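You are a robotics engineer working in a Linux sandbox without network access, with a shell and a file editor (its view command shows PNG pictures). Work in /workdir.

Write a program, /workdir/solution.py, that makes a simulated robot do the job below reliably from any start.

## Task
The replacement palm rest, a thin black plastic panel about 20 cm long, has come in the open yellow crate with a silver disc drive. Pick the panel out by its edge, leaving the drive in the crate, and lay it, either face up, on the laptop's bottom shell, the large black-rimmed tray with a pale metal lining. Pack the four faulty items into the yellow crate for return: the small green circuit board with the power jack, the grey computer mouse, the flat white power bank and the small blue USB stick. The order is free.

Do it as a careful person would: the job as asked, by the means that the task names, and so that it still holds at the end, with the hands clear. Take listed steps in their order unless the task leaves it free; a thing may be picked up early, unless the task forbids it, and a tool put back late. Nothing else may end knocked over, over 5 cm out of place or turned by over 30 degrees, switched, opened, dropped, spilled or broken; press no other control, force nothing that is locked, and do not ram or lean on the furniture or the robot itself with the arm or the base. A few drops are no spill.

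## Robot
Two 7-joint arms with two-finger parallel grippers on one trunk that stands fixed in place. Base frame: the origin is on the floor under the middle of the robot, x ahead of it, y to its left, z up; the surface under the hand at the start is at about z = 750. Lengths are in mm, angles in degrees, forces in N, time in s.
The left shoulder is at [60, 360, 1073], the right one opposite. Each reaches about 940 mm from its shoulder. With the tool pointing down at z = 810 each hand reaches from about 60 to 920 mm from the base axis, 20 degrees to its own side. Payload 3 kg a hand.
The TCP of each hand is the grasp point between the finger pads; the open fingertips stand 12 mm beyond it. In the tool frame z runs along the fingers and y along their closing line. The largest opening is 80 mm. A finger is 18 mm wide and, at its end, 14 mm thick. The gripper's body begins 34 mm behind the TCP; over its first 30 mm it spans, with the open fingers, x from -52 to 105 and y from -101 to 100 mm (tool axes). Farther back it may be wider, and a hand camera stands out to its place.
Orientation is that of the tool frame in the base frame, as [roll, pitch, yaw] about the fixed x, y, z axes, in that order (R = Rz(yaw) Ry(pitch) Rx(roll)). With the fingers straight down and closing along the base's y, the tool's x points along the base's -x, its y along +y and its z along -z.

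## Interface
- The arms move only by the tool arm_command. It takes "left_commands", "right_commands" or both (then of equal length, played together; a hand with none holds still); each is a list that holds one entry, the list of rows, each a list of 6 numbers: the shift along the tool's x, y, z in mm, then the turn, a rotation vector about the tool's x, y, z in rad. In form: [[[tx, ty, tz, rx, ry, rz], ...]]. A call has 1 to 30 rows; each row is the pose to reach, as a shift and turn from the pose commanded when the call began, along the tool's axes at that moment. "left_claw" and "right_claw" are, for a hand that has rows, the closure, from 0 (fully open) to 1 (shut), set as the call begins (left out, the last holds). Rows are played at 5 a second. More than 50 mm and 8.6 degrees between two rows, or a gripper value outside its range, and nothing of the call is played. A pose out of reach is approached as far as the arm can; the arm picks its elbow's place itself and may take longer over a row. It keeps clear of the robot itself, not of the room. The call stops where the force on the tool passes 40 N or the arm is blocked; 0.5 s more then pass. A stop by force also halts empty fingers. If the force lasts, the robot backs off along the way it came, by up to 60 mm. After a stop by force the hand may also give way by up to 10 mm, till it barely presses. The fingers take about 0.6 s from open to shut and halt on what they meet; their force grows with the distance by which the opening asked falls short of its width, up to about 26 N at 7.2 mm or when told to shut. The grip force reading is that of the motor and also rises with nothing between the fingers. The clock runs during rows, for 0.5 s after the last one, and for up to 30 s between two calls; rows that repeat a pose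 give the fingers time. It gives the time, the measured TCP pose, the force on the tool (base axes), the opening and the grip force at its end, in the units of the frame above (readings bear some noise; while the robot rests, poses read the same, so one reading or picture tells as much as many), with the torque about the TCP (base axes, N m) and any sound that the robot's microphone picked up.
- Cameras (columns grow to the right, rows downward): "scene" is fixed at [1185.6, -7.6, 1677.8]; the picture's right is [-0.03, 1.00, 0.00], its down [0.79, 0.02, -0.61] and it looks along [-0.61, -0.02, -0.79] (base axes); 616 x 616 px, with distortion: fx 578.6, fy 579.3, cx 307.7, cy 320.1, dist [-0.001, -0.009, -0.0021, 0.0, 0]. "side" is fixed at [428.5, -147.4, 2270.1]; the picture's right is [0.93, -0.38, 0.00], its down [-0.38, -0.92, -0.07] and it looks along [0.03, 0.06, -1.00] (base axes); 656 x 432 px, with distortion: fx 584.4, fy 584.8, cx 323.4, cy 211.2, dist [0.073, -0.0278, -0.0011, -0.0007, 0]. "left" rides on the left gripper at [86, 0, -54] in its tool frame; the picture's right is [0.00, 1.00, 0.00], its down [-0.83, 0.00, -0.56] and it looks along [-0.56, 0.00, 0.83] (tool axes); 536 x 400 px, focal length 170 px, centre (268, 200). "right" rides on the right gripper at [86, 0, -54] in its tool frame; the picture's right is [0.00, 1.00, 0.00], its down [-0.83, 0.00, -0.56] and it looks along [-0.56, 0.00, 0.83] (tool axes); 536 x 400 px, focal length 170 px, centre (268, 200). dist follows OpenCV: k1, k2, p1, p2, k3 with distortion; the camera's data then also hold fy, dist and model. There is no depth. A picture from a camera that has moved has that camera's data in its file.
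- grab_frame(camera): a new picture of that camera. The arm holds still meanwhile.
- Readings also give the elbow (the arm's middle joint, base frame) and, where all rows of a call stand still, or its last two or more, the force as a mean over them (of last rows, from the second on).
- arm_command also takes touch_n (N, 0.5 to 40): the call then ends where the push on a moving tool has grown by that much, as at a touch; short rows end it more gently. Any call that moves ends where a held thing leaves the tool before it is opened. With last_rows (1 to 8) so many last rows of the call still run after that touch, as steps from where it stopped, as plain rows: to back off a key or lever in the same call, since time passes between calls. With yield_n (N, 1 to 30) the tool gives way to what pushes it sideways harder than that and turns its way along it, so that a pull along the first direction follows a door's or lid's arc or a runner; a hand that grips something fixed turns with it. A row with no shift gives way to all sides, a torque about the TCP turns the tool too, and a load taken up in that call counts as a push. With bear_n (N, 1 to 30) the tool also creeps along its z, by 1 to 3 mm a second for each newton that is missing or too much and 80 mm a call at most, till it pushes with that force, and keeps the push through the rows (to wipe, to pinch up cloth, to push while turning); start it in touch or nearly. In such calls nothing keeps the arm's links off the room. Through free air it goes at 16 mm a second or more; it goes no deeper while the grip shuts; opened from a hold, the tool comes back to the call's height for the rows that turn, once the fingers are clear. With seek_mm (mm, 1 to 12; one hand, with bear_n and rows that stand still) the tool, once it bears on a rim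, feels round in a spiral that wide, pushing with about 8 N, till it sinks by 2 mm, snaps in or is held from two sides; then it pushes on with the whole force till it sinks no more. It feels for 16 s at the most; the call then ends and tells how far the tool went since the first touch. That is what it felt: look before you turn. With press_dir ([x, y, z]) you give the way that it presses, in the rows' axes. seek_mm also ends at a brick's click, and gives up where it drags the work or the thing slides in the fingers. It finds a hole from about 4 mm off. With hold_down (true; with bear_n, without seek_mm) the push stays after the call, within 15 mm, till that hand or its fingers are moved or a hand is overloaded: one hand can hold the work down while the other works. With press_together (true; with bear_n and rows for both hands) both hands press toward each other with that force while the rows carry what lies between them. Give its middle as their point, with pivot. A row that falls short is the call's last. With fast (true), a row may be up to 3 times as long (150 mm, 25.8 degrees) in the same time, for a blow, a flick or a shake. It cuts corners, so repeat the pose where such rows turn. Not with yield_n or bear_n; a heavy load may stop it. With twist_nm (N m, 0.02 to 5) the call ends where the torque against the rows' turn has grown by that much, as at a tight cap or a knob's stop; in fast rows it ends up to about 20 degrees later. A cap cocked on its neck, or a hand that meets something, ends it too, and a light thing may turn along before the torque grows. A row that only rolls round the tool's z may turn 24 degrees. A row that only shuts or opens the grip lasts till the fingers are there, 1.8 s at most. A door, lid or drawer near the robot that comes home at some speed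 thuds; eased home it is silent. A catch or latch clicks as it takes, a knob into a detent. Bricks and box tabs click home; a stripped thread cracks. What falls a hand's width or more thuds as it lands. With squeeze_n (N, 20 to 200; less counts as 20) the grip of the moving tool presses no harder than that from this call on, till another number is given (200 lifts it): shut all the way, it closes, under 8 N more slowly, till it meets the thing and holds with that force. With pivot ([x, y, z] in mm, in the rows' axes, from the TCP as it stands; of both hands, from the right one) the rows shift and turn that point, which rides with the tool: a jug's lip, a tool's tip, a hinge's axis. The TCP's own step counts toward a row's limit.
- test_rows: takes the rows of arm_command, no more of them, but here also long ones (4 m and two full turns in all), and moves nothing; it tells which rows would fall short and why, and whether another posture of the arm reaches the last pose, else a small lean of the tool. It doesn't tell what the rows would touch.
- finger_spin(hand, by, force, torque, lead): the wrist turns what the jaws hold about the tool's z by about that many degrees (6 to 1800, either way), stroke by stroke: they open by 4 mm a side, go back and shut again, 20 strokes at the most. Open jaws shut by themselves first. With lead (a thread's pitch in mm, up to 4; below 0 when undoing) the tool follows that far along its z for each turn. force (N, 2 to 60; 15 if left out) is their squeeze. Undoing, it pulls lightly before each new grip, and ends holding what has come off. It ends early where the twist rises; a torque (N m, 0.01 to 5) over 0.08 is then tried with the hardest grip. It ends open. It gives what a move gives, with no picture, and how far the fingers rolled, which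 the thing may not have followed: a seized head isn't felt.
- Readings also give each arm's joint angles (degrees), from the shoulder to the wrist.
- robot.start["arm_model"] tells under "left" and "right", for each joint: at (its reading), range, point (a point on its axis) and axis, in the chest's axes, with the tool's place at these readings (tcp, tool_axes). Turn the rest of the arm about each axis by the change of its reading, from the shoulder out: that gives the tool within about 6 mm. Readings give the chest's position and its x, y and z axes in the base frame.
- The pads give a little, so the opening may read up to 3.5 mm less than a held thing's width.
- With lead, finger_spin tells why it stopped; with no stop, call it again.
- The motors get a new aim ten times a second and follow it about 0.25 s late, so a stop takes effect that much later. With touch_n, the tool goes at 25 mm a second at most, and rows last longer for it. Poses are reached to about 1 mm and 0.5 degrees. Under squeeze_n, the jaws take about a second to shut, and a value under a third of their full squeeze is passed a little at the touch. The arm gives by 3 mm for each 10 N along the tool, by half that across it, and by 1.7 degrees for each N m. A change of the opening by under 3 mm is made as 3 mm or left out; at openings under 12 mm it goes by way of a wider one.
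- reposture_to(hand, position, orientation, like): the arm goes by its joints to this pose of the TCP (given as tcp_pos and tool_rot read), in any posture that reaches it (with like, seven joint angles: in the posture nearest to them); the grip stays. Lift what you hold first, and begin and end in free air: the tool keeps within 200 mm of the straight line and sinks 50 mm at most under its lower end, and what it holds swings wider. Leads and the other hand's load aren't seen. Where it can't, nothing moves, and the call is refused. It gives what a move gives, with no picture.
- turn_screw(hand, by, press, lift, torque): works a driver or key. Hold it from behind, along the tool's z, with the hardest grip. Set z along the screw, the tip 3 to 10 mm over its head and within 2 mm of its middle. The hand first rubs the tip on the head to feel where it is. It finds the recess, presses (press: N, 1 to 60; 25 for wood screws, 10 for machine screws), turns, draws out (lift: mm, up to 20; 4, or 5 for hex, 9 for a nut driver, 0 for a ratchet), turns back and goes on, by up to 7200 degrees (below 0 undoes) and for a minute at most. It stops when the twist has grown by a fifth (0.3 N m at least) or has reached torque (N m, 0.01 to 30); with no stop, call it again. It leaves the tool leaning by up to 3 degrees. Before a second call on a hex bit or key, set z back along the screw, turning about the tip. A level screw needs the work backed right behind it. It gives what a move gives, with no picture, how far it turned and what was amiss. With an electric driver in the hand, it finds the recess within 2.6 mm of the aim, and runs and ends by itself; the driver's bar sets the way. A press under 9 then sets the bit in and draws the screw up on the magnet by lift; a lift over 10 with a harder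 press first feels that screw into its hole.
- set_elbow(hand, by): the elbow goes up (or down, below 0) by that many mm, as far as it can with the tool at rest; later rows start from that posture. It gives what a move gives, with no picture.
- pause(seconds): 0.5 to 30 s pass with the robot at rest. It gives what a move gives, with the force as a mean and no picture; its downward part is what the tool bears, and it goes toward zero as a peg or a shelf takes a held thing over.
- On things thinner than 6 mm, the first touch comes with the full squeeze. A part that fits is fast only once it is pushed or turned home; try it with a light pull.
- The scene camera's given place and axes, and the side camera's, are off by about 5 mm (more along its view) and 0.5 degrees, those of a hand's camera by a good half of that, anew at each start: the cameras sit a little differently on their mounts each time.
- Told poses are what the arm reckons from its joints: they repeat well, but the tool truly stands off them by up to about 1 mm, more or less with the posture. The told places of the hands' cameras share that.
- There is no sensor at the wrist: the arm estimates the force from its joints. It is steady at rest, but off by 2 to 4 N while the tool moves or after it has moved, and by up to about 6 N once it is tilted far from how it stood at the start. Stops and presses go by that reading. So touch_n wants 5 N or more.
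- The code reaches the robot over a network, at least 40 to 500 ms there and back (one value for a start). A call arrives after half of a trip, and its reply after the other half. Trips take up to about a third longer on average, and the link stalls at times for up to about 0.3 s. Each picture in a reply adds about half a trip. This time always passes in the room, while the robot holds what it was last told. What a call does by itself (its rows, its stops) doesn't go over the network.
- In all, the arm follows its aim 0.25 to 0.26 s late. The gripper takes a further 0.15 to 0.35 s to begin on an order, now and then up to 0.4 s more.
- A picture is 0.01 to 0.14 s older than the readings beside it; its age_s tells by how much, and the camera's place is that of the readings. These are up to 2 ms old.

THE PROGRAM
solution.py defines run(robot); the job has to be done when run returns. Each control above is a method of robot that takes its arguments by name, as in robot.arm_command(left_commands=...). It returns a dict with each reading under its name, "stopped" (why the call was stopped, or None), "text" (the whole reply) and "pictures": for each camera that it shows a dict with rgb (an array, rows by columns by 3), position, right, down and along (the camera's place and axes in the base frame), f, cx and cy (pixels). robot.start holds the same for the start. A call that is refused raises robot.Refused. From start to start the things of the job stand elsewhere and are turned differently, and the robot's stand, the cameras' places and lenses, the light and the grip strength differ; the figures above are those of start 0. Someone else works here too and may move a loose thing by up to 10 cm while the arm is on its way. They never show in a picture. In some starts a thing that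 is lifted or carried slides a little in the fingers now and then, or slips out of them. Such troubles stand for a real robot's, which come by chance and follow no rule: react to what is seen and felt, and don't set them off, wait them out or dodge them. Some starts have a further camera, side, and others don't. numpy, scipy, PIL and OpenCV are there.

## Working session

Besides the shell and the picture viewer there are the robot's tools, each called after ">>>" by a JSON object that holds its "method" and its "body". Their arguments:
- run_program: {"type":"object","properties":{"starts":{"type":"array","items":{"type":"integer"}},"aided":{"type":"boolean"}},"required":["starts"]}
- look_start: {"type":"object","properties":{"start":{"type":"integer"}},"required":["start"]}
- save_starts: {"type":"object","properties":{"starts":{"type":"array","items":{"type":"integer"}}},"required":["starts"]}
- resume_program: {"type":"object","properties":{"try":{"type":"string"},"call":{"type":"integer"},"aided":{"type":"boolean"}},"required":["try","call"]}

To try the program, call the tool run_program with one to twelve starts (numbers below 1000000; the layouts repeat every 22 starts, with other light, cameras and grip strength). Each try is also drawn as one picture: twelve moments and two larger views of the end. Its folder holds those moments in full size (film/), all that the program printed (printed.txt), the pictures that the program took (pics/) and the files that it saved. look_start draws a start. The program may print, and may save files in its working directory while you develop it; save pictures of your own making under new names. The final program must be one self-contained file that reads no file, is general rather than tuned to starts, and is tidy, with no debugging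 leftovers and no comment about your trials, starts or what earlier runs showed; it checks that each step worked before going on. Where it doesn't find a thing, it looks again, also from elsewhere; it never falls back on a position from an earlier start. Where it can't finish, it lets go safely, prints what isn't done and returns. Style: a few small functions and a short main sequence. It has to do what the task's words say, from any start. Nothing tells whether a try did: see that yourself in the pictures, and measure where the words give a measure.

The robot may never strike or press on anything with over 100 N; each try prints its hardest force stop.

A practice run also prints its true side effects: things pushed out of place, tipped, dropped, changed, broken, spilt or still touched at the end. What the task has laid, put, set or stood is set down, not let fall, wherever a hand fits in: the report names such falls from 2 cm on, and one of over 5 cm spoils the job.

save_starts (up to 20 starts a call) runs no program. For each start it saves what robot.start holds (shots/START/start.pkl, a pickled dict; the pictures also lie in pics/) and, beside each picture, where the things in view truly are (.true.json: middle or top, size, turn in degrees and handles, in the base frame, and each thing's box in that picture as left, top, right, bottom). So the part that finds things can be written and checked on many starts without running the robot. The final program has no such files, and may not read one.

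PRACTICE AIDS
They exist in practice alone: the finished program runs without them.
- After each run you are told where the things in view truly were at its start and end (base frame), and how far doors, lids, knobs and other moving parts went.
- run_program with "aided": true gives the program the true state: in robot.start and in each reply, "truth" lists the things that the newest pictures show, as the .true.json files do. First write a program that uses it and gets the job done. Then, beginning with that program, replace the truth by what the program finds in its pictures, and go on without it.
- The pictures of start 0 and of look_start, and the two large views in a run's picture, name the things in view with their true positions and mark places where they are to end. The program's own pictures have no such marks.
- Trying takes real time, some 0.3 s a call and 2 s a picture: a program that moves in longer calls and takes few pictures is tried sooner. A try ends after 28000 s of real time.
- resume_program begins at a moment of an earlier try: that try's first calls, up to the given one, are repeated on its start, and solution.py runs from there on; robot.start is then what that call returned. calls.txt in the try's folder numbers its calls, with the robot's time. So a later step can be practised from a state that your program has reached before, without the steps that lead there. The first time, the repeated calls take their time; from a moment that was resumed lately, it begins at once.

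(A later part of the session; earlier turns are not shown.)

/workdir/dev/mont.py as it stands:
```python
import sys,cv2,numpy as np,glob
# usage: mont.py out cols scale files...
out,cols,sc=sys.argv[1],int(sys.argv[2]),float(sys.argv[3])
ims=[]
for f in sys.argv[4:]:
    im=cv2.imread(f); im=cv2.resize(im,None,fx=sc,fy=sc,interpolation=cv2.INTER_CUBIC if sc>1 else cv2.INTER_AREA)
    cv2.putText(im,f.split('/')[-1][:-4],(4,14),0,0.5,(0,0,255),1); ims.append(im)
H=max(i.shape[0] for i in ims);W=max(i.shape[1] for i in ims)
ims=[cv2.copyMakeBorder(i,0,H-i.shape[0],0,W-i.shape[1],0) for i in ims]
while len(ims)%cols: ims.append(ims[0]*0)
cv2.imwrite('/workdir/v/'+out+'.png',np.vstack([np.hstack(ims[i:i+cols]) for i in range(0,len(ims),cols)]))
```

```bash
cd /workdir; echo ------; cat dev/x_drive.py; echo -----; cat dev/x_take.py; ls -la dev/x_drive.py dev/x_take.py; grep -l "def run" /dev/null; for d in runs/*; do if grep -q "x_drive\|DRIVE" $d/solution.py 2>/dev/null; then :; fi; done
```

```text
------

def run(robot):
    arms, scene = [Arm(robot, 'left'), Arm(robot, 'right')], Scene()
    arms[0].other, arms[1].other = arms[::-1]
    def show(tag, arm):
        print(tag, arm.pose[:3, 3].round(), arm.width, [(t['name'], t['centre'], t.get('yaw'), t.get('tilt')) for t in arm.state.get('truth', []) if t['name'] == 'disc drive'])
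    scene.crate = shift(437, -191, TABLE) @ spin(Z, 179)
    D = shift(328, -110, 810) @ spin(Z, -2) @ spin(Y, -62)
    body = [block([-64, -63, -6.5], [64, 63, 6.5])]
    along, angle, roll = combinations([10, 25, 40, 50], [0, 20, 35, 50, 65], [-90, 90])
    grips = shift(along, 63 - 5, 0) @ spin(Z, 90 - angle) @ spin(Y, -90) @ spin(Z, roll)
    paths, costs = [], []
    for g in grips:
        near = D @ g @ shift(z=-40)
        for turnz in (0, 15, 30, 45):
            inside = shift(437 - 25, -191, 754 + 66 + 40 * np.sin(np.radians(turnz))) @ spin(Y, -80) @ spin(Z, -turnz)
            up = pose(170 * D[:3, 0]) @ D
            keys = np.array([raised(near, 1050), near, D @ g, up @ g, shift(z=150) @ inside @ g, inside @ g])
            P = np.concatenate([keys[:1], *blend(keys[:-1], keys[1:], 6)])
            room = min(clearance(P[:13], hand(26), scene.solids()).min(), clearance(P[13:], hand(14), scene.solids()).min(), clearance(g[None], hand(26), body).min() + 2)
            paths.append(P); costs.append(0.2 * turnz - min(room, 8) if room > -1 else np.inf)
    print(np.isfinite(costs).sum())
    arm, n = approach(arms, paths, np.array(costs), scene.solids())
    P = paths[n][::6]
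    arm.grip(26); arm.follow([P[1]]); arm.feel([P[2]]); arm.grip(0); show('grip', arm)
    arm.follow([P[3], P[4]], 15, 4); show('over', arm)
    arm.feel([shift(z=-15) @ P[5]]); show('down', arm)
    arm.grip(30); show('open', arm)
    arm.follow([arm.pose @ shift(z=-25), raised(arm.pose @ shift(z=-25), 1000)], 15); show('out', arm)
-----

def _state(o):
    t = {x['name']: x for x in o['truth']}
    p, d, tr, c = (t.get(n) for n in ('palm rest', 'disc drive', 'disc drive tray', 'parts bin'))
    _print('P', p and (p['centre'], p['yaw'], p['tilt']), 'D', d and (d['centre'], d['yaw'], d['tilt'], d['foot_top_z'][0]), 'T', tr and (tr['handles'][0], tr['now']), 'C', c and (c['centre'][:2], c['yaw']))
def run(robot):
    robot = _Rob(robot)
    arms, scene = [Arm(robot, 'left'), Arm(robot, 'right')], Scene()
    arms[0].other, arms[1].other = arms[::-1]
    attempt(survey, arms, scene); seek_panel(arms, scene)
    arm, grip = take_panel(arms, scene)
    _print('edge', (arm.pose @ inv(grip) @ EDGES)[:4, 2, 3].argmin(), arm.name, grip[:2, 3])
-rw-r--r-- 1 agent agent 1872 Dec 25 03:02 dev/x_drive.py
-rw-r--r-- 1 agent agent  711 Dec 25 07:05 dev/x_take.py
```

```bash
cd /workdir; cmp solution.py runs/084_start301/solution.py && cmp solution.py runs/083_start280/solution.py && echo identical; for f in runs/08[34]_start*/printed.txt; do [ -s $f ] && { echo "== $f"; cut -c1-110 $f; }; done; echo; grep -n "#" solution.py | cut -c1-170 | head -80; python3 -m pyflakes solution.py 2>&1 | head; head -30 solution.py
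```

```text
identical
== runs/083_start280/printed.txt
The drive is not seen lying in the crate; it is left where it is.
Setback: the circuit board has moved
== runs/083_start283/printed.txt
Setback: the left arm was stopped: stopped in row 5 (left hand): the held thing left the tool; the commanded p
The drive is not seen lying in the crate; it is left where it is.
== runs/083_start287/printed.txt
The drive is not seen lying in the crate; it is left where it is.
== runs/083_start290/printed.txt
Setback: the panel is not seen lying well on the shell
== runs/084_start291/printed.txt
Setback: the left arm was stopped: stopped in row 4 (left hand): the held thing left the tool; the commanded p
== runs/084_start296/printed.txt
The drive is not seen lying in the crate; it is left where it is.
Setback: the circuit board has moved
== runs/084_start300/printed.txt
Setback: the left arm was stopped: stopped in row 9 (left hand): the held thing left the tool; the commanded p
Setback: the left arm was stopped: stopped in row 5 (left hand): the held thing left the tool; the commanded p
== runs/084_start301/printed.txt
The drive is not seen lying in the crate; it is left where it is.
Setback: the USB stick has moved
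Setback: the right arm was stopped: stopped in row 9 (right hand): the held thing left the tool; the commanded
Setback: the right arm was stopped: stopped in row 16 (right hand): the held thing left the tool; the commande

33:# ---------------------------------------------------------------- geometry
122:# ---------------------------------------------------------------- pictures
193:# ---------------------------------------------------------------- finding the crate and the panel
195:# Crate axes: x across, y toward the back wall, origin under its middle on the bench.
203:# Panel axes: origin in the middle of the plain face; the other face has lips along -x and +y.
398:# ---------------------------------------------------------------- finding flat things
502:# ---------------------------------------------------------------- the arms
504:DOWN = spin(Y, 180)  # fingers down, closing along y, the camera toward -x
749:# ---------------------------------------------------------------- what is known of the bench
787:# ---------------------------------------------------------------- the panel
789:# A frame on each edge of the panel, x pointing out and z out of the lipped face; then the same from the plain face.
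790:# Along the first stands a row of clips, which the drive can't slide over.
793:# The cost of letting the drive slide off over each edge: best sideways, where its eject button meets nothing.
795:# Across the crate, height and tilt of the panel's lower edge, as the drive is eased down the far wall to the floor.
796:# Drawing back from under it, the panel nudges the near rim, so that the drive doesn't stay wedged upright in the corner.
798:# Between these tilts the drive begins to slide. If its eject button leads they are passed very slowly, to meet the wall gently.
800:# A pose on the ramp that first shoves the foot of a drive that already stands in the crate to the far wall.
802:# The strips between the panel's window and its edges that the fingers can span: direction, middle and width.
985:# ---------------------------------------------------------------- the faulty items
1144:# ---------------------------------------------------------------- looking for things
1300:# ---------------------------------------------------------------- the job
python3.13: No module named pyflakes
"""Lay the palm rest on the laptop shell and pack the four faulty items into the crate.

Lengths are in mm and angles in degrees, in the robot's base frame unless stated otherwise.
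A pose is a 4 x 4 matrix; the geometry works on single poses and on arrays of them alike.
"""
import contextlib
import functools
import itertools
from dataclasses import dataclass, field, replace

import cv2
import numpy as np
from numpy.linalg import inv, norm
from scipy import ndimage
from scipy.spatial.transform import Rotation

X, Y, Z = np.eye(3)
TABLE = 750.0


class Setback(Exception):
    """A step did not work."""


class NoWay(Setback):
    """Neither arm can do a step as things stand."""


class Slip(Setback):
    """A thing has left the fingers."""
```

```bash
cd /workdir; python3 /tmp/mont.py v/chk.png runs/083_start283/film/11_*.png runs/084_start296/film/11_*.png runs/084_start291/film.png 2>&1 | tail -2; cat /tmp/mont.py
```

```text
import sys,cv2,numpy as np
out=sys.argv[1]; fs=sys.argv[2:]
ims=[]
for f in fs:
    im=cv2.imread(f); im=cv2.resize(im,(536,400)) if im.shape[:2]!=(400,536) else im
    cv2.putText(im,f.split('/')[-1],(5,18),0,0.6,(0,255,255),2); ims.append(im)
while len(ims)%3: ims.append(ims[0]*0)
cv2.imwrite(out,np.vstack([np.hstack(ims[i:i+3]) for i in range(0,len(ims),3)]))
```

View /workdir/runs/083_start283/film.png

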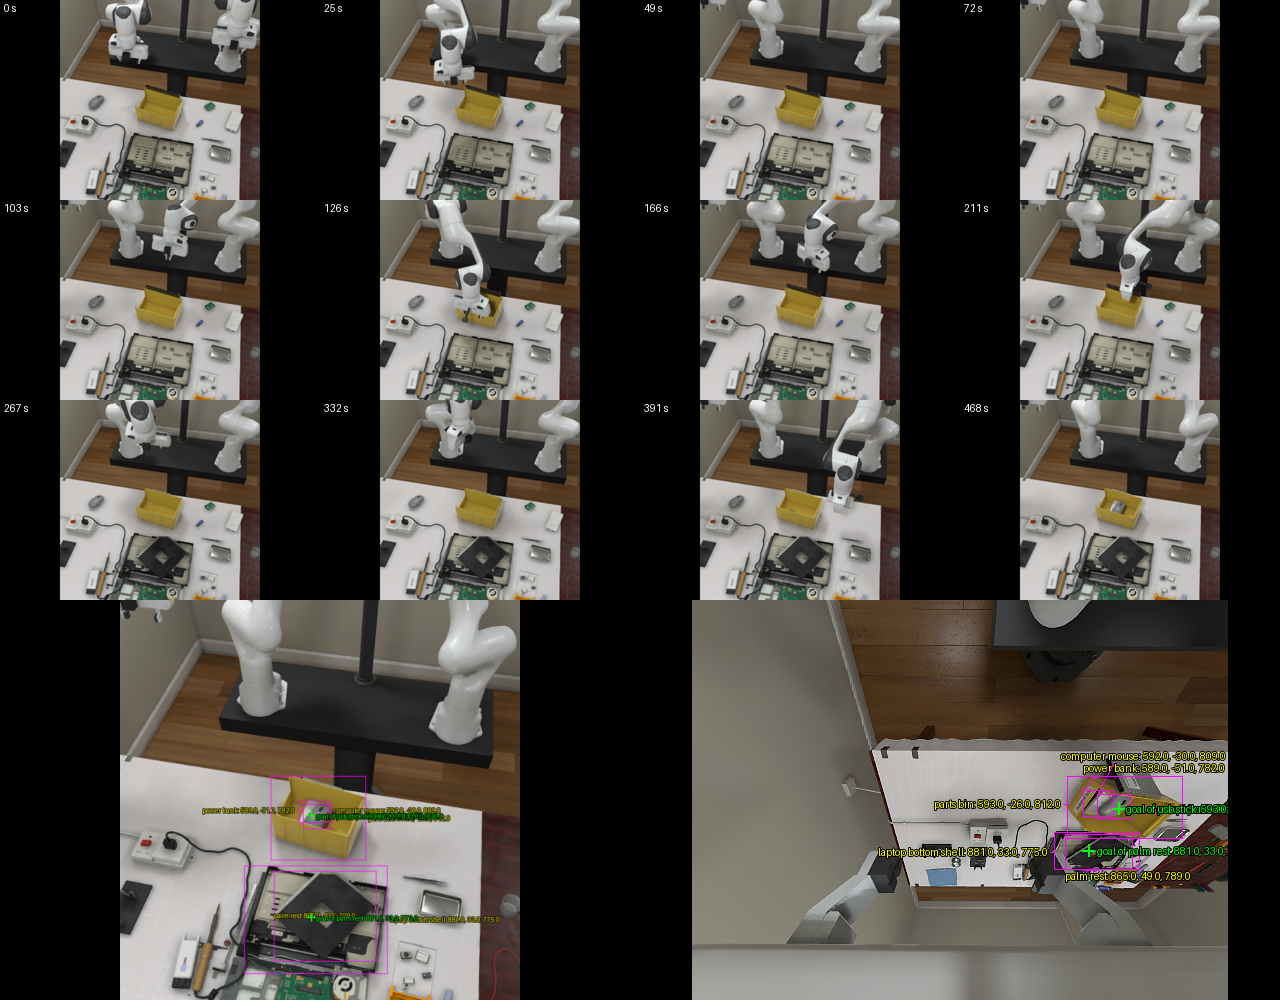

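```bash
cd /workdir; cat dev/slips2.py | head -40; for r in 083_start283 084_start291 084_start300 084_start301; do echo == $r; ls runs/$r/pics/*.png | sed 's/.*\///; s/.png//' | tr '\n' ' '; echo; done
```

```text
import glob,re,sys,numpy as np,collections
from scipy.spatial.transform import Rotation as R
C=collections.defaultdict(lambda:[0,0])
for f in sorted(glob.glob('/workdir/runs/0[2-9][0-9]_*/log.txt')):
    run=f.split('/')[-2]
    if run<sys.argv[1]: continue
    L=open(f).read().splitlines()
    if not any('left the tool' in l for l in L): continue
    idx=[i for i,l in enumerate(L) if ' pick (' in l]+[len(L)]
    for a,b in zip(idx,idx[1:]):
        w=re.search(r"', (\d+)",L[a]).group(1); v=np.array(re.search(r'\[(.*?)\]',L[a]).group(1).replace(',',' ').split(),float)
        if len(v)<6: continue
        tilt=np.degrees(np.arccos(R.from_rotvec(v[3:],degrees=True).as_matrix()[2,2]))
        s=any('left the tool' in l for l in L[a:b]); k=(w,int(round(tilt/15)*15)); C[k][0]+=s; C[k][1]+=1
for k in sorted(C): print(k,C[k])
== 083_start283
000_left 000_right 000_scene 000_side 005_left 007_left 011_left 016_right 019_right 022_right 025_right 028_right 031_right 036_left 040_left 043_left 046_left 051_right 082_right 085_right 087_right 093_left 096_left 098_left 101_left 106_right 125_left 130_right 134_right 136_right 138_right 140_right 145_left 148_left 156_left 164_left 167_left 174_right 180_right 187_right 193_left 196_left 202_left 210_left 215_right 218_right 223_right 230_right 
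== 084_start291
000_left 000_right 000_scene 000_side 005_left 008_left 011_left 017_right 019_right 023_right 026_right 029_right 032_right 038_left 041_left 044_left 073_left 078_right 082_right 084_right 086_right 091_left 095_left 102_left 110_left 113_left 119_right 125_right 133_right 138_left 144_left 154_left 157_left 163_left 172_left 177_right 180_right 184_right 193_right 
== 084_start300
000_left 000_right 000_scene 000_side 005_left 007_left 011_left 016_right 019_right 022_right 025_right 028_right 031_right 036_left 040_left 042_left 077_left 082_right 085_right 088_right 090_right 095_left 099_left 110_left 114_left 120_left 128_left 130_left 133_left 139_left 147_left 150_left 153_left 159_left 167_left 171_right 178_left 190_right 196_left 201_left 210_left 
== 084_start301
000_left 000_right 000_scene 000_side 005_left 007_left 011_left 016_right 018_right 022_right 025_right 028_right 031_right 037_left 040_left 043_left 046_left 051_right 082_right 085_right 088_right 093_left 096_left 098_left 101_left 106_right 128_left 133_right 136_right 138_right 140_right 143_right 147_left 151_left 155_left 158_left 161_left 163_left 169_right 179_right 182_right 184_right 189_left 194_right 204_right 207_right 210_right 214_left 216_left 218_left 220_left 223_left 227_right 231_left 236_right 241_left 243_left 246_left 249_left 254_left 263_left 265_left 268_left 274_left 284_left 288_right 293_right 299_right 306_right 
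```

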